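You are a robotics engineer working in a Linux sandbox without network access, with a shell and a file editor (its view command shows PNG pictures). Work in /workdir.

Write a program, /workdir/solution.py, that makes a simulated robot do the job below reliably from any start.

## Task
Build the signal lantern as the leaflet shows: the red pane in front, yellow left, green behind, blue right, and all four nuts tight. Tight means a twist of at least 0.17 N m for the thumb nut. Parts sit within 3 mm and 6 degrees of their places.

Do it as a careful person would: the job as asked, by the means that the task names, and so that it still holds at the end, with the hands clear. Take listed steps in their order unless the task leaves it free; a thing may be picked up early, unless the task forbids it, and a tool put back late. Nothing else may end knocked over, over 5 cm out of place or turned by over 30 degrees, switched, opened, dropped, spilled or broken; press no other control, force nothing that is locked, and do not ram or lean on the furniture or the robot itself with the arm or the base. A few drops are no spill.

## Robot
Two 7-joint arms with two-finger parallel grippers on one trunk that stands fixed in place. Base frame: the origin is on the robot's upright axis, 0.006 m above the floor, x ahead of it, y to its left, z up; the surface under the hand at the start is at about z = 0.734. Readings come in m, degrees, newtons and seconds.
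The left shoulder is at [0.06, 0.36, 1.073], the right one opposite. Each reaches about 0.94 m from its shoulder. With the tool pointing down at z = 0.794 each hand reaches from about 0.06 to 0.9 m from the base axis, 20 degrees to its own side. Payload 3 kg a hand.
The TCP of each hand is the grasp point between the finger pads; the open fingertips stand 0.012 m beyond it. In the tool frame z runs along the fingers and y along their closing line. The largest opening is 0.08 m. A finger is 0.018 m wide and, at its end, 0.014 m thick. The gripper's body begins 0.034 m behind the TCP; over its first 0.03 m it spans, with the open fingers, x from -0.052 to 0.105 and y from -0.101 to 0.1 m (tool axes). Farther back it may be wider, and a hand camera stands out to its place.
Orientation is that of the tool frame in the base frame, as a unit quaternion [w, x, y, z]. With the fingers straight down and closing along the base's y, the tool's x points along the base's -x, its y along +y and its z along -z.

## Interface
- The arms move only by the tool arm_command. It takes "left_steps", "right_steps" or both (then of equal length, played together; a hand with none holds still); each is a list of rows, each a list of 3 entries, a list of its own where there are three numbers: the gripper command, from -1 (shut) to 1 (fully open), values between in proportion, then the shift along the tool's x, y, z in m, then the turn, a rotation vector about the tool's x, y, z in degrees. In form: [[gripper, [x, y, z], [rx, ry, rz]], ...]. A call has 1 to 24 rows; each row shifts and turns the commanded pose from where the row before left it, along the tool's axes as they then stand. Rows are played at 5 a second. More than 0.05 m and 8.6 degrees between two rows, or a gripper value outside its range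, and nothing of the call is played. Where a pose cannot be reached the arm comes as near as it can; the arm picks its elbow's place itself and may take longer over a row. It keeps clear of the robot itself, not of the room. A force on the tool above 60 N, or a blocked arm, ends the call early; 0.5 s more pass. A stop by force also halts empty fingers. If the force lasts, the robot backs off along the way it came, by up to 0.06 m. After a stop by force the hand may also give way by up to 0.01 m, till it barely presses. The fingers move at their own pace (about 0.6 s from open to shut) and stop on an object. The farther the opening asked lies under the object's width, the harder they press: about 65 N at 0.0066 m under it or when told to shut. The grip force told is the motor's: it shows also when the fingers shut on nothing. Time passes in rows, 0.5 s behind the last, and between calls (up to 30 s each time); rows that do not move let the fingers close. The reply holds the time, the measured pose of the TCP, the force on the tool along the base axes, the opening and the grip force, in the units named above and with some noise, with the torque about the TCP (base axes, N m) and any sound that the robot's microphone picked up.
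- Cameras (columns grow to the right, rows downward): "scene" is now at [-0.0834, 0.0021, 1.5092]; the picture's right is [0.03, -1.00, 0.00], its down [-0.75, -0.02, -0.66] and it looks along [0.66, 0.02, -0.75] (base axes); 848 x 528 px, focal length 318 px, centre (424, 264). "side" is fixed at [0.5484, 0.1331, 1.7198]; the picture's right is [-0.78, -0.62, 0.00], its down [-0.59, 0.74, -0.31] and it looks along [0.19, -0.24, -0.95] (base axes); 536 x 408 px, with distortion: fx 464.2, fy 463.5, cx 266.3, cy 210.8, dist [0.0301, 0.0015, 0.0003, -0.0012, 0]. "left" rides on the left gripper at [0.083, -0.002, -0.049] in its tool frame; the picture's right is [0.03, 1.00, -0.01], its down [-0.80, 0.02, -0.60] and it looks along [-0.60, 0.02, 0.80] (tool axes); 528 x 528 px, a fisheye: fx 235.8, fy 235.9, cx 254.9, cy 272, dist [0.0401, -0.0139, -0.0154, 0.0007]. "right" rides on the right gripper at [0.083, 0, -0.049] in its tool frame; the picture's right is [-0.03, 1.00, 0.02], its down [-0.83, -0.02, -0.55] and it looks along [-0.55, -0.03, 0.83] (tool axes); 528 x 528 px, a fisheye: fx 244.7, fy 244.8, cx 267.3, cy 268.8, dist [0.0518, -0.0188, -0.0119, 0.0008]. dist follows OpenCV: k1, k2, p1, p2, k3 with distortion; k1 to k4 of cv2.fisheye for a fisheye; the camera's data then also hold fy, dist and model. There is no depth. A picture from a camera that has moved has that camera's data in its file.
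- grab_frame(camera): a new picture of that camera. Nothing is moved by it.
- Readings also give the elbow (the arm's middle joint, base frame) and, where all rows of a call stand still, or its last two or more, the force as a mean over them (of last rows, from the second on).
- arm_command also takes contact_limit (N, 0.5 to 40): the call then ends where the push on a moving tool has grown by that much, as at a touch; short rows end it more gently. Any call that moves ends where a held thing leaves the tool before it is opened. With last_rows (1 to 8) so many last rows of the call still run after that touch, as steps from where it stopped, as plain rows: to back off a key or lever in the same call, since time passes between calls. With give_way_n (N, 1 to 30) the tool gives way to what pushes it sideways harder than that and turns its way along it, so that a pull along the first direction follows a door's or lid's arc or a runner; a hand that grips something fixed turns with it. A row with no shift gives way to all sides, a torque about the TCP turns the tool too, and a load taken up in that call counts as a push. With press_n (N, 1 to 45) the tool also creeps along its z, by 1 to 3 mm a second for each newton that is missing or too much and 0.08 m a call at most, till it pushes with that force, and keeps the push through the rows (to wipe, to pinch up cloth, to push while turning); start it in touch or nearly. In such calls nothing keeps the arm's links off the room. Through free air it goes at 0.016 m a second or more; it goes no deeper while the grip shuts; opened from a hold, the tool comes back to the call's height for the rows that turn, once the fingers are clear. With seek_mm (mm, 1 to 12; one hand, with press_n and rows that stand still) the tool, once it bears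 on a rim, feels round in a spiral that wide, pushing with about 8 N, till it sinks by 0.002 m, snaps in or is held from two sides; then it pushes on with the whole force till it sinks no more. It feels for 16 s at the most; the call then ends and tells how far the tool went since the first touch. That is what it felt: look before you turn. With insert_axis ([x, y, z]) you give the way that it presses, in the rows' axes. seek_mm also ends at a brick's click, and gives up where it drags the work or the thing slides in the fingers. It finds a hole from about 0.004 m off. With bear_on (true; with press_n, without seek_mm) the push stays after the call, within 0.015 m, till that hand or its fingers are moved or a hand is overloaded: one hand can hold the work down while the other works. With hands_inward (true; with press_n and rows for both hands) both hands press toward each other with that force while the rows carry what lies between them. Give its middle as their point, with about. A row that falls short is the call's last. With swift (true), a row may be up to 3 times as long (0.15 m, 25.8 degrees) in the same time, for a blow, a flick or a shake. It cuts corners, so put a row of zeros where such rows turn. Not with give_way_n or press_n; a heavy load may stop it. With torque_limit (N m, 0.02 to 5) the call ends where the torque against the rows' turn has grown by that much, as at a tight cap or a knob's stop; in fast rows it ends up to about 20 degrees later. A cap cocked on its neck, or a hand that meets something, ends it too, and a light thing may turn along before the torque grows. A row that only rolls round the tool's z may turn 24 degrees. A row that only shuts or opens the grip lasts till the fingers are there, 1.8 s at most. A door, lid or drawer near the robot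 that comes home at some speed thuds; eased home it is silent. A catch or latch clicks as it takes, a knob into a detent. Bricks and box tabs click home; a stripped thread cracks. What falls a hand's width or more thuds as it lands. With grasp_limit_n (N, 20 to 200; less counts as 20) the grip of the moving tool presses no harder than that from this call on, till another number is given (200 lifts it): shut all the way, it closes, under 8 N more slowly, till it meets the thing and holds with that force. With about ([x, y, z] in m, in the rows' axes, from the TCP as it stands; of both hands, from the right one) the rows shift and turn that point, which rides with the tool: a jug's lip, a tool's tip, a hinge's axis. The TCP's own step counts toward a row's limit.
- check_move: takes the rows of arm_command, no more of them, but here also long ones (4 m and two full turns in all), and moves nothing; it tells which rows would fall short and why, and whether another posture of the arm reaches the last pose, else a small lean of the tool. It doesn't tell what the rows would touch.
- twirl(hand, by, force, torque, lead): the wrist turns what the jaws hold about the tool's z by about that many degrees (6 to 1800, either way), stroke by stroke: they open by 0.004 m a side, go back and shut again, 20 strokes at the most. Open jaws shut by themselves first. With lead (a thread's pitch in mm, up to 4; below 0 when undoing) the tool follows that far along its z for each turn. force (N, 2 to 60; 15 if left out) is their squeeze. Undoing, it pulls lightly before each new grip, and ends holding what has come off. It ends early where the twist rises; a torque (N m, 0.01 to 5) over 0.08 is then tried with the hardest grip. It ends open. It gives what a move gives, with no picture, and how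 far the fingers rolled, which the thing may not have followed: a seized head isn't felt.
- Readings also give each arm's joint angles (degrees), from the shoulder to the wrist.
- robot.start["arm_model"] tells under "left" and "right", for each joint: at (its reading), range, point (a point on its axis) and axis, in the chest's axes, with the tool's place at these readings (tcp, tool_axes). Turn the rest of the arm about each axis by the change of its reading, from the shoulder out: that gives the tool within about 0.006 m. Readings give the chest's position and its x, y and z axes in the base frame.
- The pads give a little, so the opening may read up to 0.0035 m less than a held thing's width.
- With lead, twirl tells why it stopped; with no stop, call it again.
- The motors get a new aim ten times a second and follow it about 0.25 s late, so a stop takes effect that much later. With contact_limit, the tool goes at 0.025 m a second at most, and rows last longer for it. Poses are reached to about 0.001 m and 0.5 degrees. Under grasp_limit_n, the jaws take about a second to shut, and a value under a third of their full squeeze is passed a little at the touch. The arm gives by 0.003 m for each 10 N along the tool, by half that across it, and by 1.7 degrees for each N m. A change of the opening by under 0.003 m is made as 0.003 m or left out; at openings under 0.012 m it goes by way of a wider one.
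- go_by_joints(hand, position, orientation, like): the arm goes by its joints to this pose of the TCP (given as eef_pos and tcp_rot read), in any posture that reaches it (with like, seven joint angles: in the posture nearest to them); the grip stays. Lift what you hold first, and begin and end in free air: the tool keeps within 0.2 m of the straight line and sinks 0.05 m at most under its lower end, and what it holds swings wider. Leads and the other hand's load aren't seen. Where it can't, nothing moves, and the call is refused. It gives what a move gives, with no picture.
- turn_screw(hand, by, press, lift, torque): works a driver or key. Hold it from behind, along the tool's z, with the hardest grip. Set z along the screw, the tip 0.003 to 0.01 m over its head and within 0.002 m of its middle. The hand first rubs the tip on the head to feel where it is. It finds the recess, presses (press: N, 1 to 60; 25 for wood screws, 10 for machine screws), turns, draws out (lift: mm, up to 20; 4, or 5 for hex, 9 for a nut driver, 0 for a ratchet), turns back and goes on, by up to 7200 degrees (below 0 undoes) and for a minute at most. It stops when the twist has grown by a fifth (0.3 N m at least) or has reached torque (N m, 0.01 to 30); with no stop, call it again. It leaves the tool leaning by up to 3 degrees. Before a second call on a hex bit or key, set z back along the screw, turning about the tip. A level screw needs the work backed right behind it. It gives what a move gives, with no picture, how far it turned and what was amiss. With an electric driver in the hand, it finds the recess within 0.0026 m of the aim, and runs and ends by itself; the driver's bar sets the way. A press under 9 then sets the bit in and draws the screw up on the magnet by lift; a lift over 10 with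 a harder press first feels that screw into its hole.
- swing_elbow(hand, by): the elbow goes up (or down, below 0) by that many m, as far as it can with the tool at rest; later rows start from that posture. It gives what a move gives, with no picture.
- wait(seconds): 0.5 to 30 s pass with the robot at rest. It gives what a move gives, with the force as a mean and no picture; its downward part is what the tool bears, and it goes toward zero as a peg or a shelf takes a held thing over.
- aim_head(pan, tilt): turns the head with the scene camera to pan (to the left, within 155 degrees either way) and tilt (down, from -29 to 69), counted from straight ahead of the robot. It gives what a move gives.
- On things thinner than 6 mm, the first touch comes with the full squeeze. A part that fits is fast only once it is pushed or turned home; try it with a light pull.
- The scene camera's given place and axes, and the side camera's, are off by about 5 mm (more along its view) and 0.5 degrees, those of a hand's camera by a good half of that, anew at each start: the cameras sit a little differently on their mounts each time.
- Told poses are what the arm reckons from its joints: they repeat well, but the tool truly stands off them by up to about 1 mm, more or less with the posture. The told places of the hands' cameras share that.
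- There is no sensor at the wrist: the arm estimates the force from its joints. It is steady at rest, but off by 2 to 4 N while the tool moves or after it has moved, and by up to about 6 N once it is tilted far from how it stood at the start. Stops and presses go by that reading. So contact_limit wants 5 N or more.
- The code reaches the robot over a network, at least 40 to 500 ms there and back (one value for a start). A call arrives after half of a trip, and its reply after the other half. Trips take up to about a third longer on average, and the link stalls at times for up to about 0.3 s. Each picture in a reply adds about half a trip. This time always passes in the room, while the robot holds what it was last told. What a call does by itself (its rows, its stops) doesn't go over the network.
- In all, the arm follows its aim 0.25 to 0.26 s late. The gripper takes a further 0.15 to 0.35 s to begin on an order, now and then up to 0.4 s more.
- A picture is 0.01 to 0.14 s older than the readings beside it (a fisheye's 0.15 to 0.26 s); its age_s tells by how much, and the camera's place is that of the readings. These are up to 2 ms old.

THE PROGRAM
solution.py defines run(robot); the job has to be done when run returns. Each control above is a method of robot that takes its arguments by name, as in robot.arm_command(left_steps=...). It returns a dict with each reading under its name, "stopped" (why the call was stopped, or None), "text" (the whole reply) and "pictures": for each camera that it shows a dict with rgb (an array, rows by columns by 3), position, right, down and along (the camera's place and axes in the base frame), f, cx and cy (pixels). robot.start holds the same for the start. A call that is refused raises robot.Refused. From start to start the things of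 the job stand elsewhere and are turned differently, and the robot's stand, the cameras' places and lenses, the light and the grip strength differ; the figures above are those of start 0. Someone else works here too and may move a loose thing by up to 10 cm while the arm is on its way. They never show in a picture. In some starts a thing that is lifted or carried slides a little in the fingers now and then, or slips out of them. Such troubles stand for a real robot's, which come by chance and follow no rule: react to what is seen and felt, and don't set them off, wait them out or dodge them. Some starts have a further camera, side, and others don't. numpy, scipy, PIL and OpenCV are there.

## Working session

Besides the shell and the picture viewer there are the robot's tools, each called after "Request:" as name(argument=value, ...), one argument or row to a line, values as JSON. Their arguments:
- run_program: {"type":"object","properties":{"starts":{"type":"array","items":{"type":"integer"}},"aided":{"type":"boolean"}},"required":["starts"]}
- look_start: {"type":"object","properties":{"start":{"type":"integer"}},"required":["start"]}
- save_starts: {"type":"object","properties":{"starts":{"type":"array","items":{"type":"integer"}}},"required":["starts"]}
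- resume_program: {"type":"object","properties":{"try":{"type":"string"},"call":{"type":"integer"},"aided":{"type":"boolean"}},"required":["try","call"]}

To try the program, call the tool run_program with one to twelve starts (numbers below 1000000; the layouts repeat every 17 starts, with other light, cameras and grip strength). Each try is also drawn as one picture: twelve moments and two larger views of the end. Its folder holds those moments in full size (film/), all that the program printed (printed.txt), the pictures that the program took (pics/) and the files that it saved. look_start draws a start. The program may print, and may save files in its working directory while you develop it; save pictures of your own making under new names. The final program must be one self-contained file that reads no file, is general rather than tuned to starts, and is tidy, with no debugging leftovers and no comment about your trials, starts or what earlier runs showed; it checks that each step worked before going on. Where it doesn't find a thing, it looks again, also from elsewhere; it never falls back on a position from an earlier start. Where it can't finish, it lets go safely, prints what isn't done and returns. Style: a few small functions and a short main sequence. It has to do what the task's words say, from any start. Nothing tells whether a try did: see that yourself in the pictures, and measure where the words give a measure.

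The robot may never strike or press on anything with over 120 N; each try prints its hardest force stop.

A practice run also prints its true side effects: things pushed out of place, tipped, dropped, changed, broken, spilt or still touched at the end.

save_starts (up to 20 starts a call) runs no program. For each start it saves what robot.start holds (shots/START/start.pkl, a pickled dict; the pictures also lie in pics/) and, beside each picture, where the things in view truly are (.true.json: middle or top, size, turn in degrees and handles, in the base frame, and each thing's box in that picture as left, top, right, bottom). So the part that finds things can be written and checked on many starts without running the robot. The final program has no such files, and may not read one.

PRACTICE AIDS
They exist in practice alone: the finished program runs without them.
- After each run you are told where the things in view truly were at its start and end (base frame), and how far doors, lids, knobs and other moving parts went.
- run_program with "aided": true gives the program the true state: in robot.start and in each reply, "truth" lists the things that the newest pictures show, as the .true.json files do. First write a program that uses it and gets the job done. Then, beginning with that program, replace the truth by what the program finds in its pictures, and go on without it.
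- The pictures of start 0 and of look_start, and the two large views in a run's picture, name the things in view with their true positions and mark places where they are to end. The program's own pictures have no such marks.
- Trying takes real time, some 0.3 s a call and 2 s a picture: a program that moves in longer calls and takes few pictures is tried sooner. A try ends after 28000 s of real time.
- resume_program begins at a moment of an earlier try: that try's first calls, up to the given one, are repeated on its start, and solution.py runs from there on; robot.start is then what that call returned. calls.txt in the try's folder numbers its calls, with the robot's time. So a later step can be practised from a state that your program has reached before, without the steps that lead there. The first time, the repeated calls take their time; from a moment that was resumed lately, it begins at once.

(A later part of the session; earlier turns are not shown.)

```bash
cd /workdir && cat src/10_geometry.py src/20_camera.py
```

```text
import copy
import dataclasses
import functools
import heapq
import itertools
import operator

import cv2
import numpy as np
from scipy import ndimage
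from scipy.spatial import ConvexHull
from scipy.spatial.transform import Rotation

MM = 0.001
UP, FLAT = np.array([(0.0, 0.0, 1.0), (1.0, 1.0, 0.0)])
CORNERS = ((1, 1), (-1, 1), (-1, -1), (1, -1))
QUARTERS = (0, 90, 180, 270)
FIRST, LAST = operator.itemgetter(0), operator.itemgetter(-1)
GAMMA = 1.6
AREA = np.array([(0.28, -0.64), (0.96, 0.6)])  # the part of the table that is searched, x and y

# Colours, by the logarithms of green, red / green and blue / green, counted from the table's.
TINTS = {
    "table": lambda g, r, b: (g > -0.6) & (abs(r + 0.02) < 0.14) & (abs(b - 0.02) < 0.17),
    "dark": lambda g, r, b: (g < -0.4) & (b > 0.03) & (r > -0.05) & (r < 0.4),
    "white": lambda g, r, b: (g > -0.2) & (r > 0.05) & (r < 0.4) & (b > -0.12),
    "brass": lambda g, r, b: (r - b > 0.35) & (b < -0.12) & (r > 0.05) & (r < 0.75),
    "wood": lambda g, r, b: (r > 0.22) & (r < 0.75) & (b < 0.05),
    "red": lambda g, r, b: r > 0.62,
    "yellow": lambda g, r, b: (b < -0.45) & (r > 0.1) & (r < 0.72),
    "green": lambda g, r, b: (r + b < -0.32) & (r < 0.08),
    "blue": lambda g, r, b: (b - r > 0.33) & (b > 0.35),
}


class Trouble(Exception):
    """A step has not worked."""


# ---------------------------------------------------------------- geometry

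def turn(vector):
    """Rotation matrix of a rotation vector in degrees."""
    return cv2.Rodrigues(np.radians(np.asarray(vector, float)))[0]


def turn_of(matrix):
    return Rotation.from_matrix(matrix).as_rotvec(degrees=True)


def about_z(degrees):
    return turn([0, 0, degrees])


def yaw_of(matrix):
    return np.degrees(np.arctan2(matrix[1, 0], matrix[0, 0]))


def tilt_of(matrix):
    return np.degrees(np.arccos(np.clip(matrix[2, 2], -1, 1)))


def wrap(degrees, period=360):
    return (degrees + period / 2) % period - period / 2


def norm(v):
    return np.linalg.norm(v, axis=-1)


def unit(v):
    return v / (norm(v)[..., None] + 1e-12)


def pointing_down(yaw, pitch=0.0, lean=0.0):
    """Tool axes with the fingers down and the hand's camera looking toward yaw."""
    return about_z(yaw) @ turn([lean, 0, 0]) @ turn([0, 180 - pitch, 0])


class Pose:
    """Axes R (as columns) and origin p."""

    def __init__(self, R=None, p=(0, 0, 0)):
        self.R = np.eye(3) if R is None else np.array(R, float)
        self.p = np.array(p, float)

    def __matmul__(self, other):
        return Pose(self.R @ other.R, self.R @ other.p + self.p)

    def inverse(self):
        return Pose(self.R.T, -self.R.T @ self.p)

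    def outer(self, points):
        return np.asarray(points, float) @ self.R.T + self.p

    def inner(self, points):
        return (np.asarray(points, float) - self.p) @ self.R

    def moved(self, shift=(0, 0, 0), degrees=(0, 0, 0)):
        """Shifted along, and turned in place about, the outer axes."""
        return Pose(turn(degrees) @ self.R, self.p + shift)

    def raised(self, height):
        return Pose(self.R, self.p + height * UP)


# ---------------------------------------------------------------- pictures

class View:
    """A picture, its lens and the pose of its camera."""

    def __init__(self, picture):
        self.rgb = picture["rgb"].astype(np.float32)
        self.focal = np.array([picture["f"], picture.get("fy", picture["f"])])
        self.centre = np.array([picture["cx"], picture["cy"]]) - 0.5
        self.fisheye = picture["dist"] if picture.get("model") == "fisheye" else None
        u, _, vt = np.linalg.svd(np.column_stack([picture[k] for k in ("right", "down", "along")]))
        self.told = self.pose = Pose(u @ vt, picture["position"])
        self.screens = []  # the hands, which hide what is behind them
        self.tones = np.log(cv2.GaussianBlur(self.rgb, (0, 0), 0.8) + 10)

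    def corrected(self, error):
        other = copy.copy(self)
        other.pose = self.told @ error
        return other

    def shifted(self, shift):
        return self.corrected(self.told.inverse() @ self.pose.moved(shift))

    def pixels(self, points):
        c = self.pose.inner(points)
        if self.fisheye is None:
            gain = 1 / np.maximum(c[..., 2], 1e-6)
        else:
            radius = np.hypot(c[..., 0], c[..., 1]) + 1e-12
            angle = np.minimum(np.arctan2(radius, c[..., 2]), 1.3)
            gain = angle * np.polyval([*self.fisheye[::-1], 1], angle ** 2) / radius
        return self.centre + self.focal * c[..., :2] * gain[..., None]

    def rays(self, pixels):
        xy = (np.asarray(pixels, float) - self.centre) / self.focal
        radius = norm(xy)
        angle = np.arctan(radius)
        if self.fisheye is not None:
            for _ in range(8):
                angle = radius / np.polyval([*self.fisheye[::-1], 1], np.minimum(angle, 1.3) ** 2)
        rays = np.concatenate([unit(xy) * np.sin(angle)[..., None], np.cos(angle)[..., None]], -1)
        return rays @ self.pose.R.T

    def on_level(self, pixels, z):
        rays = self.rays(pixels)
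        return self.pose.p + rays * (z - self.pose.p[2]) / np.minimum(rays[..., 2:], -0.05)

    def colours(self, pixels, image=None, how=cv2.INTER_LINEAR):
        """The picture's values at a 2D array of pixel places."""
        image = self.rgb if image is None else image
        return cv2.remap(image, pixels.astype(np.float32), None, how, borderMode=cv2.BORDER_REPLICATE)

    def balance(self, level):
        """Counts the tones from the table's, so that light and white balance drop out."""
        pixels = np.stack(np.meshgrid(*(np.arange(0, n, 8) for n in self.rgb.shape[1::-1])), -1).reshape(-1, 2)
        points = self.on_level(pixels, level)
        on_table = np.all((points[:, :2] > AREA[0]) & (points[:, :2] < AREA[1]), axis=1) & self.shows(points)
        tones = self.tones[pixels[on_table, 1], pixels[on_table, 0]]
        if len(tones) > 20:
            green = tones @ (-1, 1.5, -0.5)
            self.tones = self.tones - np.median(tones[green >= np.percentile(green, 25)], axis=0)

    def tinted(self, points, tint):
        """Whether the picture has that tint at a 2D array of points."""
        red, green, blue = np.moveaxis(self.colours(self.pixels(points), self.tones), -1, 0)
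        return TINTS[tint](green, red - green, blue - green)

    def shows(self, points, things=()):
        """Which points lie in the picture and behind neither a hand nor one of the things."""
        pixels = self.pixels(points)
        good = np.all((pixels > 5) & (pixels < np.array(self.rgb.shape[1::-1]) - 6), axis=-1)
        if self.fisheye is not None:
            good &= norm(pixels - self.centre) < 0.47 * self.rgb.shape[0]
        for thing in [*things, *self.screens]:
            if good.any():
                good[good] = ~thing.hides(points[good], self.pose.p)
        return good


class Shape:
    """A model in mm: solids that hide what is behind them, and edges that show in a picture.

    An edge's tone is the way in which the logarithm of the colour changes toward its inner side.
    Solids without a tone have no edges.
    """

    def __init__(self, spacing=2.0):
        self.spacing = spacing
        self.boxes, self.drums, self.flanks = [], [], []
        self.samples = np.zeros((0, 6, 3))  # place, direction, inward, tone and the two faces' normals

    def _add(self, *columns):
        self.samples = np.concatenate([self.samples, np.stack(np.broadcast_arrays(*columns), 1)])

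    def _between(self, a, b):
        count = max(1, int(norm(b - a) / self.spacing + 0.37))
        return a + np.outer((np.arange(count) + 1) / (count + 1), b - a)

    def _round(self, radius):
        angle = np.linspace(0, 2 * np.pi, max(16, int(6.3 * radius / self.spacing)), endpoint=False)
        return np.column_stack([np.cos(angle), np.sin(angle), 0 * angle])

    def box(self, x, y, half_x, half_y, low, high, tone=None, along=(0, 1, 2), trim=0.0):
        middle, half = np.array([x, y, (low + high) / 2]), np.array([half_x, half_y, (high - low) / 2])
        self.boxes.append((middle - half, middle + half))
        for axis, (i, j) in itertools.product(along if tone is not None else (), CORNERS):
            way, first, second = np.roll(np.eye(3), -axis, 0) * [[1], [i], [j]]
            centre, arm = middle + (first + second) * half, way * (half[axis] - trim)
            self._add(self._between(centre - arm, centre + arm), way, -first - second, tone, first, second)
        return self

    def drum(self, x, y, radius, low, high, tone=None, ends=(-1, 1)):
        self.drums.append((x, y, radius, low, high))
        if tone is not None:
            self.flanks.append((self._between(np.array([x, y, low]), np.array([x, y, high])), radius, tone))
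            self.rims(x, y, radius, low, high, tone, ends)
        return self

    def rims(self, x, y, radius, low, high, tone, ends=(-1, 1), wall=1):
        """The rims of a drum or, with wall = -1, of a hole."""
        out = self._round(radius)
        for end in ends:
            places = np.array([x, y, high if end > 0 else low]) + radius * out
            self._add(places, np.cross(UP, out), -end * UP - wall * out, tone, end * UP, wall * out)
        return self

    def spot(self, radius, z, tone):
        """A round mark about the axis."""
        out = self._round(radius)
        self._add(z * UP + radius * out, np.cross(UP, out), -out, tone, UP, -UP)
        return self

    def border(self, a, b, inward, tone, turns=(0,)):
        """A straight edge of a mark, repeated at those turns about z."""
        for R in map(about_z, turns):
            self._add(self._between(R @ a, R @ b), unit(R @ b - R @ a), R @ inward, tone, UP, -UP)
        return self

    def outline(self, eye):
        """Place, direction, inward and tone of the samples that are outlines or marks from eye."""
        facing = np.einsum("nfk,nk->nf", self.samples[:, 4:], eye - self.samples[:, 0]) > 0
        parts = [self.samples[facing[:, 0] != facing[:, 1], :4]]
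        for axis, radius, tone in self.flanks:
            offset = (eye - axis[0])[:2]
            spread = np.arccos(min(1.0, radius / (norm(offset) + 1e-9)))
            for angle in np.arctan2(offset[1], offset[0]) + np.array([-spread, spread]):
                out = np.array([np.cos(angle), np.sin(angle), 0])
                parts.append(np.stack(np.broadcast_arrays(axis + radius * out, UP, -out, tone), 1))
        return np.concatenate(parts).transpose(1, 0, 2)

    def hides(self, points, eye, margin):
        """Which lines of sight from eye to the points pass through a solid grown by margin."""
        way = points - eye
        way[np.abs(way) < 1e-9] = 1e-9
        hidden = np.zeros(len(points), bool)
        for low, high in np.array(self.boxes, float):
            a, b = (low - margin - eye) / way, (high + margin - eye) / way
            hidden |= np.maximum(np.minimum(a, b).max(1), 0) < np.minimum(np.maximum(a, b).min(1), 1)
        flat = (way[:, :2] ** 2).sum(1)
        for x, y, radius, low, high in self.drums:
            offset = eye[:2] - (x, y)
            middle = -(way[:, :2] @ offset) / flat
            half = np.sqrt(np.maximum(middle ** 2 - (offset @ offset - (radius + margin) ** 2) / flat, 0))
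            a, b = (low - margin - eye[2]) / way[:, 2], (high + margin - eye[2]) / way[:, 2]
            enter = np.maximum(np.maximum(middle - half, np.minimum(a, b)), 0)
            hidden |= enter < np.minimum(np.minimum(middle + half, np.maximum(a, b)), 1)
        return hidden

    def distance(self, points):
        """From each point to the nearest solid."""
        gaps = [norm(np.maximum(np.maximum(low - points, points - high), 0))
                for low, high in np.array(self.boxes, float)]
        for x, y, radius, low, high in self.drums:
            across = np.maximum(norm(points[:, :2] - (x, y)) - radius, 0)
            gaps.append(np.hypot(across, np.maximum(np.maximum(low - points[:, 2], points[:, 2] - high), 0)))
        return np.min(gaps, axis=0)

    def frame(self):
        """Points along all edges of the solids."""
        wires = Shape(6.0)
        for low, high in self.boxes:
            wires.box(*((low + high) / 2)[:2], *((high - low) / 2)[:2], low[2], high[2], STEEL, trim=-3)
        for drum in self.drums:
            wires.rims(*drum, STEEL)
        return wires.samples[:, 0]


class Thing:
    """A shape at a pose; size is the length in m of one model mm."""

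    def __init__(self, name, shape, pose, size=MM):
        self.name, self.shape, self.pose, self.size = name, shape, pose, size

    def at(self, pose):
        return Thing(self.name, self.shape, pose, self.size)

    def point(self, local):
        return self.pose.outer(np.asarray(local, float) * self.size)

    def local(self, points):
        return self.pose.inner(points) / self.size

    def middle(self):
        return self.point((self.shape.frame.min(0) + self.shape.frame.max(0)) / 2)

    def bottom(self):
        return min(self.point(self.shape.frame)[:, 2].min(), self.pose.p[2])

    def stands(self):
        return self.pose.R[2, 2] > 0.7

    def is_plumb(self):
        return abs(self.pose.R[2, 2]) > 0.9999

    def flipped(self):
        """The thing turned end for end."""
        return self.at(self.pose @ Pose(turn((0, 180, 0)), 2 * self.pose.inner(self.middle())))

    def berth(self):
        """Level axes along the thing, on the plumb line through its middle."""
        return Pose(about_z(yaw_of(self.pose.R)), self.middle() * FLAT + self.pose.p * UP)

    def hides(self, points, eye, margin=0.8):
        return self.shape.hides(self.local(points), self.local(eye), margin)

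    def distance(self, points):
        return self.shape.distance(self.local(points)) * self.size

    def gap(self, others):
        """The least distance to any of the other things."""
        own = self.point(self.shape.frame)
        return min([min(other.distance(own).min(), self.distance(other.point(other.shape.frame)).min())
                    for other in others], default=1.0)


class Outline:
    """The samples of a thing's edges that a view can show, with their inward normals in the picture."""

    def __init__(self, view, thing, others):
        local, ways, inward, tone = thing.shape.outline(thing.local(view.pose.p))
        points = thing.point(local)
        pixels = view.pixels(points)
        along = view.pixels(thing.point(local + 0.1 * ways)) - pixels
        normal = unit(along[:, ::-1] * (1, -1))
        normal[((view.pixels(thing.point(local + 0.1 * inward)) - pixels) * normal).sum(1) < 0] *= -1
        length = norm(along) * 10 * thing.shape.spacing
        own = ~thing.hides(points, view.pose.p, -0.05) & (length > 0.2)
        keep = own & view.shows(points, others)
        self.local, self.pixels, self.normal, self.tone = local[keep], pixels[keep], normal[keep], tone[keep]
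        self.share = np.minimum(length[keep] / 3, 1)
        self.visible = keep.sum() / max(own.sum(), 1)


class Edges(Outline):
    """Where the picture shows those edges, searched within reach pixels of the model's."""

    def __init__(self, view, thing, others, reach):
        super().__init__(view, thing, others)
        self.offset, self.strength = self._search(view, reach) if len(self.local) else np.zeros((2, 0))
        self.found = self.pixels + self.offset[:, None] * self.normal
        self.weight = self.share * np.clip((self.strength - 3) / 15, 0, 1)

    def _search(self, view, reach):
        steps = np.arange(-reach - 3, reach + 3.1, 0.5)
        places = self.pixels[:, None] + steps[None, :, None] * self.normal[:, None]
        along = self.normal[:, None, ::-1] * (1, -1)
        profile = np.maximum(sum(view.colours(places + k * along, how=cv2.INTER_CUBIC) for k in (-1, 0, 1)) / 3, 0)
        change = ndimage.gaussian_filter1d(np.log(profile + 10), 1.5, axis=1, order=1)
        level = profile.mean(axis=(1, 2), keepdims=True) + 10
        light = level / GAMMA * (profile / level) ** GAMMA  # a lens blurs light, not grey values
        slope = 2 * norm(ndimage.gaussian_filter1d(light, 1.2, axis=1, order=1))
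        peak = (slope >= np.roll(slope, 1, 1)) & (slope > np.roll(slope, -1, 1)) & (np.abs(steps) <= reach)
        peak &= (change * self.tone[:, None]).sum(2) >= 0
        best = np.argmax(peak * slope * np.exp(-(steps / reach) ** 2), axis=1).clip(1, len(steps) - 2)
        rows = np.arange(len(best))
        before, top, after = (slope[rows, best + k] for k in (-1, 0, 1))
        between = 0.5 * (after - before) / np.maximum(2 * top - before - after, 1e-6)
        return steps[best] + 0.5 * between.clip(-1, 1), top * peak[rows, best]

    def misses(self, view, thing):
        return ((view.pixels(thing.point(self.local)) - self.found) * self.normal).sum(1)


def agreement(edges, within=1.0):
    """The part of the model's visible edges that the pictures bear out."""
    hit = sum((e.share * (e.strength > 6) * (np.abs(e.offset) < within)).sum() for e in edges)
    return hit / max(sum(e.share.sum() for e in edges), 5)


def fit(sightings, spread, reaches=(5, 3, 2, 1.5), start=None):
    """The numbers x for which the (view, thing, others) of sightings(x) match their pictures best.

    spread is how far each number is expected to lie from zero. Also gives the edges found.
    """
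    spread = np.asarray(spread, float)
    x = np.zeros(len(spread)) if start is None else np.array(start, float)
    for reach in reaches:
        edges = [Edges(*sighting, reach) for sighting in sightings(x)]

        def misses(values):
            return np.concatenate([e.misses(*s[:2]) for e, s in zip(edges, sightings(values))])

        now = misses(x)
        slopes = np.column_stack([(misses(x + 1e-3 * step) - now) / 1e-3 for step in np.diag(spread)])
        trust = np.concatenate([e.weight for e in edges])
        change = np.zeros(len(x))
        for width in np.geomspace(reach, 0.3 * reach, 8):
            weight = trust / (1 + ((now + slopes @ change) / width) ** 2) ** 2
            weighted = slopes.T * weight
            change = -np.linalg.solve(weighted @ slopes + np.eye(len(x)), weighted @ now + x / spread)
        x = x + change * spread
    return x, [Edges(*sighting, 2.5) for sighting in sightings(x)]
```

```bash
cd /workdir && cat src/30_parts.py src/40_hand.py
```

```text
# ---------------------------------------------------------------- the kit, in model mm

DARK, BRASS, WAX, WOOD, STEEL = np.array([(-0.3, -0.5, -0.2), (0.7, 0.3, -1), (1.6, -1, 0), (1, -0.8, -0.2), (0, 0, 0)])
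PANES = {  # the side of the base, as x and y, and the tone
    "yellow": (-1, 0, (0.5, 0.5, -1)),
    "green": (0, 1, (-0.6, 1, -0.5)),
    "red": (0, -1, (1, -0.8, -0.2)),
    "blue": (1, 0, (-0.5, -0.5, 1)),
}
ORDER = ["candle", *["post"] * 4, *PANES, "roof", *["nut"] * 4]
TIGHT, PITCH = 0.17, 0.85 * MM  # of a nut: N m, and m for each turn
PLATE, ROD, RACK_FLOOR = 63.5, 48.15, 6.0
PLATE_TOP, RING_TOP, POST_TOP, ROOF_TOP, THREAD_TOP, STUD_TOP = 15.1, 26.1, 116.6, 118.8, 124.0, 128.0


def circle(radius, z, count):
    angle = np.linspace(0, 2 * np.pi, count, endpoint=False)
    return np.column_stack([radius * np.cos(angle), radius * np.sin(angle), z + 0 * angle])


def base_shape():
    """The plate's edges are bevelled; the FRONT label lies toward -y."""
    shape = Shape(2.5).box(0, 0, PLATE, PLATE, 2.1, 12.9, DARK, (0, 1), 2)
    for i, j in CORNERS:
        shape.box(i * ROD, j * ROD, 3.7, 3.7, PLATE_TOP, 110, STEEL, (2,))
        shape.drum(i * ROD, j * ROD, 3.5, 110, 116).drum(i * ROD, j * ROD, 2.5, 116, STUD_TOP, STEEL, ())
    shape.drum(0, 0, 24.2, PLATE_TOP, 26).spot(24.2, RING_TOP, -DARK).spot(21.4, RING_TOP, DARK)
    for side in (-1, 1):
        shape.border((side * 27, -62, PLATE_TOP), (side * 27, -52.2, PLATE_TOP), (-side, 0, 0), -DARK)
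    return shape.border((-27, -52.2, PLATE_TOP), (27, -52.2, PLATE_TOP), (0, -1, 0), -DARK)


def post_shape():
    shape = Shape().box(0, 0, 10.45, 10.45, 0, 101, BRASS)
    for side in (-1, 1):
        shape.border((10.45, side * 2.1, 0), (10.45, side * 2.1, 101), (0, -side, 0), DARK, QUARTERS)
    return shape.border((4.05, -4.05, 101), (4.05, 4.05, 101), (-1, 0, 0), DARK, QUARTERS)


def roof_shape():
    """The loop on the chimney lies along x."""
    shape = Shape(2.0).box(0, 0, PLATE, PLATE, 0, 2, DARK, (0, 1), 1)
    shape.drum(0, 0, 36, 2, 8).drum(0, 0, 28, 8, 16).drum(0, 0, 20, 16, 41).drum(0, 0, 22.5, 40, 45)
    shape.drum(0, 0, 14, 45, 50).box(0, 0, 12, 2, 50, 72.3)
    for i, j in CORNERS:
        shape.rims(i * ROD, j * ROD, 3, 0, 2, DARK, wall=-1)
    return shape


def nut_shape():
    shape = Shape(1.0).drum(0, 0, 11.2, 3.9, 13.6, BRASS).drum(0, 0, 6, 0, 3.9)
    return shape.spot(2.7, 14.3, DARK).spot(2.7, 0, DARK)


@dataclasses.dataclass
class Kind:
    """How one sort of thing looks, is held and is fitted."""

    shape: Shape
    tint: str
    core: np.ndarray    # points that show the tint however the thing is turned about z
    repeat: int         # degrees after which its outline is the same; 0 if it is round
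    same: int = 0       # degrees after which it suits its place again
    mark: tuple = None  # points and their tint, which tell like outlines apart
    floor: float = 0    # the height at which it stands when loose
    play: int = 0       # degrees by which it can lean there, about its x
    falls: tuple = ()   # the turns about its x in which it can come to rest after a fall
    props: tuple = ()   # the same, where it leans on something
    rock: int = 0       # degrees from which it rocks back to rest
    ends: bool = False  # whether its top differs from its foot
    tops: tuple = ()    # the heights at which fallen parts can lie on it
    sides: tuple = (0,)  # shifts along its x at which it can be held, and at which its core is repeated
    hold: float = 0     # the height of the TCP over its foot
    width: float = 0    # between the pads
    slant: int = 0      # how far the tool may be pitched against it for fitting
    places: list = ()   # x, y, z and yaw on the base
    entry: float = 0    # how far over its place it first meets the lantern
    push: float = 7     # newtons with which it is lowered into its place


KINDS = {
    "base": Kind(base_shape(), "dark", circle(40, PLATE_TOP, 8), 90, 360, tops=(PLATE_TOP, STUD_TOP),
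                 mark=([(x, -57.5, PLATE_TOP) for x in range(-24, 25, 3)], "white")),
    "roof": Kind(roof_shape(), "dark", circle(48, 2, 8), 90, 180,
                 falls=(0,), props=(10,), tops=(2,), hold=43, width=43, slant=24,
                 mark=(circle(10.3, 0, 16)[:9, [0, 2, 1]] + (0, 0, 60.3), "brass"),
                 places=[(0, 0, POST_TOP, 0)], entry=STUD_TOP - POST_TOP),
    **{colour: Kind(Shape().box(0, 0, 40.35, 1.45, 0, 99, np.array(tone), (0, 2), 3), colour,
                    np.outer((70, 80, 90), UP), 180, 180, floor=RACK_FLOOR, play=6, falls=(90,),
                    props=(12, 27, 42, 57, 75), sides=(0, -18, 18), hold=90, width=3, slant=24,
                    places=[(x * ROD, y * ROD, PLATE_TOP, 90 * x)], entry=POST_TOP - PLATE_TOP)
       for colour, (x, y, tone) in PANES.items()},
    "pane rack": Kind(Shape(3).box(0, 0, 107.7, 46.3, 0, 25, WOOD, (0, 1), 3), "wood", circle(12, 25, 6),
                      180, tops=(25,)),
    "post rack": Kind(Shape(3).box(0, 0, 103.8, 27, 0, 23, WOOD, (0, 1), 3), "wood", circle(20, 23, 8),
                      180, tops=(23,)),
    "post": Kind(post_shape(), "brass", np.vstack([45 * UP, 65 * UP, circle(7, 80, 4), circle(7, 92, 4)]), 90, 90,
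                 floor=RACK_FLOOR, falls=(0, 90), props=(15, 35, 55, 75), hold=90, width=21, slant=40,
                 places=[(i * ROD, j * ROD, PLATE_TOP, 0) for i, j in CORNERS], entry=STUD_TOP - PLATE_TOP),
    "candle": Kind(Shape().drum(0, 0, 19.1, 0, 50.4, WAX), "white", circle(10, 50, 4), 0,
                   falls=(0, 90), rock=18, ends=True, hold=43, width=38.2, slant=24,
                   places=[(0, 0, PLATE_TOP, 0)], entry=RING_TOP - PLATE_TOP, push=18),
    "nut": Kind(nut_shape(), "brass", circle(7, 13, 6), 0,
                falls=(0, 90), rock=18, ends=True, hold=15.5, width=22.3, slant=8,
                places=[(i * ROD, j * ROD, THREAD_TOP, 0) for i, j in CORNERS], entry=STUD_TOP - THREAD_TOP),
}


# ---------------------------------------------------------------- finding things

def grid(low, high, step, z):
    return np.stack(np.meshgrid(np.arange(low[0], high[0], step), np.arange(low[1], high[1], step), [z],
                                indexing="ij"), -1)[:, :, 0]


def around(point, radius):
    return point[:2] + [[-radius], [radius]]


def nearest(views, point):
    return sorted(views, key=lambda view: norm(view.pose.p[:2] - point[:2]))[:3]


def tint_share(views, points, tint, others=()):
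    """For each row of points, the part of their sightings that has the tint."""
    seen = [view.shows(points, others) for view in views]
    hits = sum((view.tinted(points, tint) & shown).sum(-1) for view, shown in zip(views, seen))
    return hits / np.maximum(sum(shown.sum(-1) for shown in seen), 0.6 * points.shape[1])


def find_table(views, level):
    """Points, x and y, that cover the table as far as it is seen."""
    points = grid((0.1, -0.9), (1.1, 0.9), 3 * MM, level)
    tinted = np.array([tint_share(views, row[:, None], "table") > 0.55 for row in points])
    patches = ndimage.label(ndimage.binary_opening(tinted, iterations=3))[0]
    if not patches.any():
        raise Trouble("the table is not to be seen")
    return points[patches == 1 + np.argmax(np.bincount(patches.ravel())[1:]), :2]


def brightening(view, points):
    """From -1 to 1: how clearly the picture gets brighter over each point, from the row before to the row after."""
    red, shown = view.colours(view.pixels(points), view.tones)[..., 0], view.shows(points)
    return np.clip(np.gradient(red, axis=0) / 0.15, -1, 1) * shown


def find_leaflet(views, level):
    """The card that leans behind the parts, by its foot on the table and then by its two sides."""
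    points = grid((0.72, -0.55), (1.05, 0.55), 4 * MM, level)
    votes = sum(brightening(view, points) * view.tinted(points - (0.008, 0, 0), "table")
                * view.tinted(points + (0.008, 0, 0), "white") for view in views)
    lines = []
    for R in map(about_z, np.arange(-30, 30, 0.5)):
        counts = np.bincount(np.rint(points @ R[:, 0] / (4 * MM)).astype(int).ravel(), votes.ravel())
        lines.append((counts.max(), Pose(R, R[:, 0] * counts.argmax() * 4 * MM + level * UP)))
    across = np.arange(-800, 800, 4)
    face = np.stack(np.meshgrid([0], across, np.arange(10, 220, 5), indexing="ij"), -1)[0] * MM
    cards = []
    for lean in range(5, 29):
        pose = max(lines, key=FIRST)[1] @ Pose(turn((0, lean, 0)))
        steps = sum(brightening(view, pose.outer(face)).mean(1) for view in views)
        sides = (steps[:, None] - steps) * (abs(across - across[:, None] - 445) < 70)
        right, left = across[list(np.unravel_index(sides.argmax(), sides.shape))]
        shape = Shape().box(20, (left + right) / 2, 20, (left - right) / 2 + 8, 0, 340)
        cards.append((sides.max(), Thing("leaflet", shape, pose)))
    return max(cards, key=FIRST)[1]


def contrast(views, thing, shifts, others):
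    """From 0 to 1 for each shift of the thing: how well its outline stands out in the pictures."""
    total, count = np.zeros(len(shifts)), 0.0
    for view in views:
        outline = Outline(view, thing, others)
        some = np.flatnonzero(outline.tone.any(1))
        if outline.visible < 0.3 or len(some) < 8:
            continue
        some = some[::1 + len(some) // 70]
        pixels = view.pixels(thing.point(outline.local[some]) + shifts[:, None])
        inner, outer = (view.colours(pixels + k * outline.normal[some], view.tones) for k in (1.5, -1.5))
        change = ((inner - outer) * outline.tone[some]).sum(-1)
        total += outline.visible * np.average(np.clip(change / 0.25, -0.5, 1), axis=1, weights=outline.share[some])
        count += outline.visible
    return total / max(count, 0.6)


def refine(thing, views, others, spread, reaches=(6, 4, 2.5, 1.5, 1.5)):
    """The thing moved in the axes of its berth to where the pictures show it, and how well they bear it out."""
    berth = thing.berth()
    rest = berth.inverse() @ thing.pose

    def moved(x):
        return thing.at(berth @ Pose(turn(x[3:]), x[:3] * MM) @ rest)

    x, edges = fit(lambda x: [(view, moved(x), others) for view in views], np.maximum(spread, 0.01), reaches)
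    return moved(x), agreement(edges)


def rated(thing, views, others):
    """A score from 0 to 1 for how much the pictures look like the thing, and the thing refined.

    It keeps its height and tilt, unless it has fallen and is seen to lean on something.
    """
    kind, berth = KINDS[thing.name], thing.berth()
    free = kind.props and not thing.is_plumb()
    spread = (4, 4, 4, 5, 5, 5) if free else (4, 4, 0, kind.play / 3, 0, 5)
    starts = [thing.at(thing.pose @ Pose(turn((lean, 0, 0)))) for lean in {0, -kind.play, kind.play}]
    seen, borne_out = max((refine(start, views, others, spread) for start in starts), key=LAST)
    core = np.vstack([seen.point(kind.core + (x, 0, 0)) for x in kind.sides])
    tint = tint_share(views, core[None], kind.tint, others)[0]
    score = (contrast(views, seen, np.zeros((1, 3)), others)[0] + 2 * borne_out + tint) / 4
    if free and np.abs(seen.point(kind.shape.frame) - thing.point(kind.shape.frame))[:, 2].max() > 5 * MM:
        return score - 0.05, seen
    moved = seen.pose @ thing.pose.inverse() @ berth
    return score, thing.at(Pose(about_z(yaw_of(moved.R)), moved.p * FLAT + berth.p * UP) @ berth.inverse() @ thing.pose)


def faced(thing, views):
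    """The thing turned so that its mark lies where the pictures show it, and by how much that wins."""
    points, tint = KINDS[thing.name].mark
    turned = [thing.at(thing.pose @ Pose(about_z(90 * k))) for k in range(4)]
    shares = tint_share(views, np.array([t.point(points) for t in turned]), tint)
    return turned[np.argmax(shares)], np.diff(np.sort(shares)[[1, 3]])[0]


def search(model, views, others, area, tile=0.03):
    """The likeliest poses of the model, turned about z and shifted into the area, best first."""
    kind = KINDS[model.name]
    spots, core, yaws = grid(*area, 2.5 * MM, 0), model.point(kind.core), range(0, kind.repeat or 1, 5)
    if not model.is_plumb():
        ring = circle(max(4, *kind.sides) * MM, 0, 6)[:, [0, 2, 1]]
        core, yaws = model.middle() + ring @ model.pose.R.T, range(0, 360, 8)
    hits = sum(view.tinted(spots + point, kind.tint).astype(int) for view in views for point in core[::2])
    spots = spots[hits >= 2]
    if not len(spots):
        return []
    shares = np.concatenate([tint_share(views, some[:, None] + core, kind.tint, others)
                             for some in np.array_split(spots, 1 + len(spots) // 20000)])
    spots = spots[shares >= max(0.3, 0.6 * shares.max())]
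    tiles = np.floor(spots[:, :2] / tile) @ (1000, 1)
    found = []
    for number in np.unique(tiles):
        some = spots[tiles == number]
        middle = some.mean(0)
        near = nearest(views, middle)
        things = [model.at(Pose(about_z(yaw), middle) @ model.pose) for yaw in yaws]
        scores = np.array([contrast(near, thing, some - middle, others) for thing in things])
        which, where = np.unravel_index(np.argmax(scores), scores.shape)
        found.append((scores.max(), things[which].at(things[which].pose.moved(some[where] - middle)), near))
    return sorted(found, key=lambda entry: -entry[0])


# ---------------------------------------------------------------- the hands

STILL = [0.0, 0.0, 0.0]
CRUISE = 245  # a height of the TCP, in model mm, at which a carried part clears everything


@functools.lru_cache
def gripper_shape(opening, camera=None):
    """The gripper in mm in the tool's frame; with the camera's place also the camera and the wrist."""
    shape = Shape().box(0, 0, 21, 103, -100, -33)
    for side in (-1, 1):
        shape.box(0, side * (opening / 2 + 7), 9.5, 7.5, -9, 12)
        shape.box(0, side * (opening / 2 + 14), 10.5, 7, -20, -5)
        shape.box(0, side * (opening / 2 + 19), 11, 8, -35, -18)
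    if camera is not None:
        shape.box(camera[0] + 6, camera[1], 21, 17, camera[2] - 32, camera[2] + 8)
        shape.box(50, 0, 30, 12, -100, -65).box(-36, 0, 16, 22, -90, -42)
        shape.drum(0, 0, 34, -106, -70).drum(0, 0, 60, -170, -106).drum(0, 0, 100, -250, -170)
    return shape


class Hand:
    """One arm with its gripper and camera. held is the part in it, posed in the tool's frame."""

    def __init__(self, robot, side):
        self.robot, self.side = robot, side
        self.sign = 1 if side == "left" else -1
        self.shoulder = np.add(robot.start["chest position"], robot.start["arm_model"][side]["point"][0])
        self.read(robot.start)
        self.aim, self.width = self.pose, 0.08
        self.camera_error, self.held = Pose(), None
        self.camera = self.pose.inner(robot.start["pictures"][side]["position"])

    def read(self, reply, rested=False):
        w, x, y, z = reply[self.side + "_tcp_rot"]
        self.pose = Pose(Rotation.from_quat([x, y, z, w]).as_matrix(), reply[self.side + "_eef_pos"])
        self.twist = reply[self.side + "_ft_torque"][2]
        self.opening = reply[self.side + "_opening"]
        self.stopped = "out of reach" if "out of reach" in reply.get("text", "") else reply.get("stopped")
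        self.rested = rested

    def look(self):
        if not self.rested:
            self.read(self.robot.wait(seconds=0.5), rested=True)
        view = View(self.robot.grab_frame(camera=self.side)["pictures"][self.side])
        view.screens.append(Thing("hand", gripper_shape(self.opening / MM), self.pose))
        return view.corrected(self.camera_error)

    def body(self, pose, opening):
        return Thing("hand", gripper_shape(opening / MM, tuple(self.camera / MM)), pose)

    def load(self):
        """The held part where it now is."""
        return self.held.at(self.pose @ self.held.pose)

    def heading(self, pose):
        """The tool's yaw, counted so that it lies nearest to the middle of the last joint's range."""
        middle = np.degrees(np.arctan2(*(pose.p - self.shoulder)[1::-1])) - self.sign * 45
        R = pose.R
        offset = wrap(np.degrees(np.arctan2(-R[0, 1] - R[1, 0], R[1, 1] - R[0, 0])) - middle)
        return middle + offset, offset

    def wrist(self, pose):
        """Points along the wrist joint, which lies off the tool's axis, toward the shoulder; its middle first."""
        along = pose.R[:, 2]
        axis = unit(np.cross(along, unit((pose.p - 0.207 * along - self.shoulder) * FLAT) + 0.1 * UP))
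        return pose.p - 0.207 * along + 0.088 * np.cross(along, axis) + np.outer((0, -0.06, 0.06), axis)

    def spare(self, pose):
        """How much farther the arm could stretch at that pose."""
        wrist = pose.p - 0.207 * pose.R[:, 2] - self.shoulder
        along = wrist @ pose.R[:, 2]
        return 0.719 - np.hypot(norm(wrist - along * pose.R[:, 2]) - 0.088, along)

    def reaches(self, pose, spare=0.005):
        return self.spare(pose) > spare and abs(self.heading(pose)[1]) < 140

    def within_reach(self, pose, spare=0.005):
        """The pose, drawn toward the shoulder as far as needed."""
        while self.spare(pose) < spare:
            pose = pose.moved(0.002 * unit((self.shoulder - pose.p) * (1, 1, 0.05)))
        return pose

    def rows_to(self, target, speed, pace=8.4):
        """Rows along a straight line, turning the way round that the last joint allows."""
        start = self.aim
        yaw = self.heading(target)[0] - self.heading(start)[0]
        rest = turn_of((about_z(yaw) @ start.R).T @ target.R)
        count = int(max(norm(target.p - start.p) / (speed / 5), (abs(yaw) + norm(rest)) / pace)) + 1
        spare = min(self.spare(start), self.spare(target), 0.02) - 0.5 * MM
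        rows = []
        for part in np.arange(1, count + 1) / count:
            pose = Pose(about_z(yaw * part) @ start.R @ turn(rest * part), start.p + part * (target.p - start.p))
            pose = self.within_reach(pose, spare)
            step = self.aim.inverse() @ pose
            rows.append([self.width / 0.04 - 1, step.p.tolist(), turn_of(step.R).tolist()])
            self.aim = pose
        return rows

    def gets_to(self, pose):
        """Asks the robot whether the arm can come down to a pose in which the tool leans far."""
        if pose.R[2, 2] < -0.87:
            return True
        trial, behind = copy.copy(self), pose @ Pose(None, -0.06 * UP)
        rows = [row for stop in (self.within_reach(behind.raised(0.15)), behind, pose)
                for row in trial.rows_to(stop, 0.5, 22)]
        return "fall short" not in self.robot.check_move(**{self.side + "_steps": rows})["text"]

    def rolls(self, degrees, step):
        """Rows that only turn the tool about its z."""
        count = int(abs(degrees) / step - 1e-6) + 1
        self.aim = self.aim @ Pose(about_z(degrees))
        return [[self.width / 0.04 - 1, STILL, [0.0, 0.0, float(degrees / count)]]] * count

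    def play(self, rows, **options):
        """Plays the rows and tells whether all of them ran."""
        for first in range(0, len(rows), 24):
            self.read(self.robot.arm_command(**{self.side + "_steps": rows[first:first + 24]}, **options))
            if self.stopped:
                self.aim = self.pose
                return False
        return True

    def pause(self, count=2):
        return [[self.width / 0.04 - 1, STILL, STILL]] * count

    def go(self, *targets, speed=0.22):
        """Moves through free air."""
        if norm(self.aim.p - self.pose.p) > 2 * MM or norm(turn_of(self.aim.R.T @ self.pose.R)) > 1:
            self.aim = self.pose
        rows = [row for target in targets for row in self.rows_to(target, speed)]
        if not self.play(rows + self.pause(1)):
            raise Trouble(f"the {self.side} hand was stopped: {self.stopped}")

    def feel(self, target, speed, limit=7):
        """Moves until the push grows by limit; tells whether it got all the way."""
        return self.play(self.rows_to(target, speed), contact_limit=limit)

    def travel(self, target, height):
        """Up to the height, across, and down to the target."""
        ends = [self.within_reach(pose.raised(max(height - pose.p[2], 0))) for pose in (self.aim, target)]
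        self.go(*ends, target, speed=0.13 if self.held else 0.22)

    def settle(self, target, within=0.25 * MM):
        """Comes to rest close to the target; the joints stick, so each correction takes a new run-up."""
        aim = target
        for _ in range(7):
            self.go(aim.moved((-2.5 * MM, self.sign * 2.5 * MM, 3 * MM)), aim)
            miss, skew = target.p - self.pose.p, turn_of(target.R @ self.pose.R.T)
            if norm(miss[:2]) < within and abs(miss[2]) < 0.8 * MM and norm(skew) < 0.3:
                break
            aim = aim.moved(0.8 * miss, 0.7 * skew)

    def jaws(self, width, **options):
        self.width = float(np.clip(width, 0, 0.08))
        self.play(self.pause(2), **options)
```

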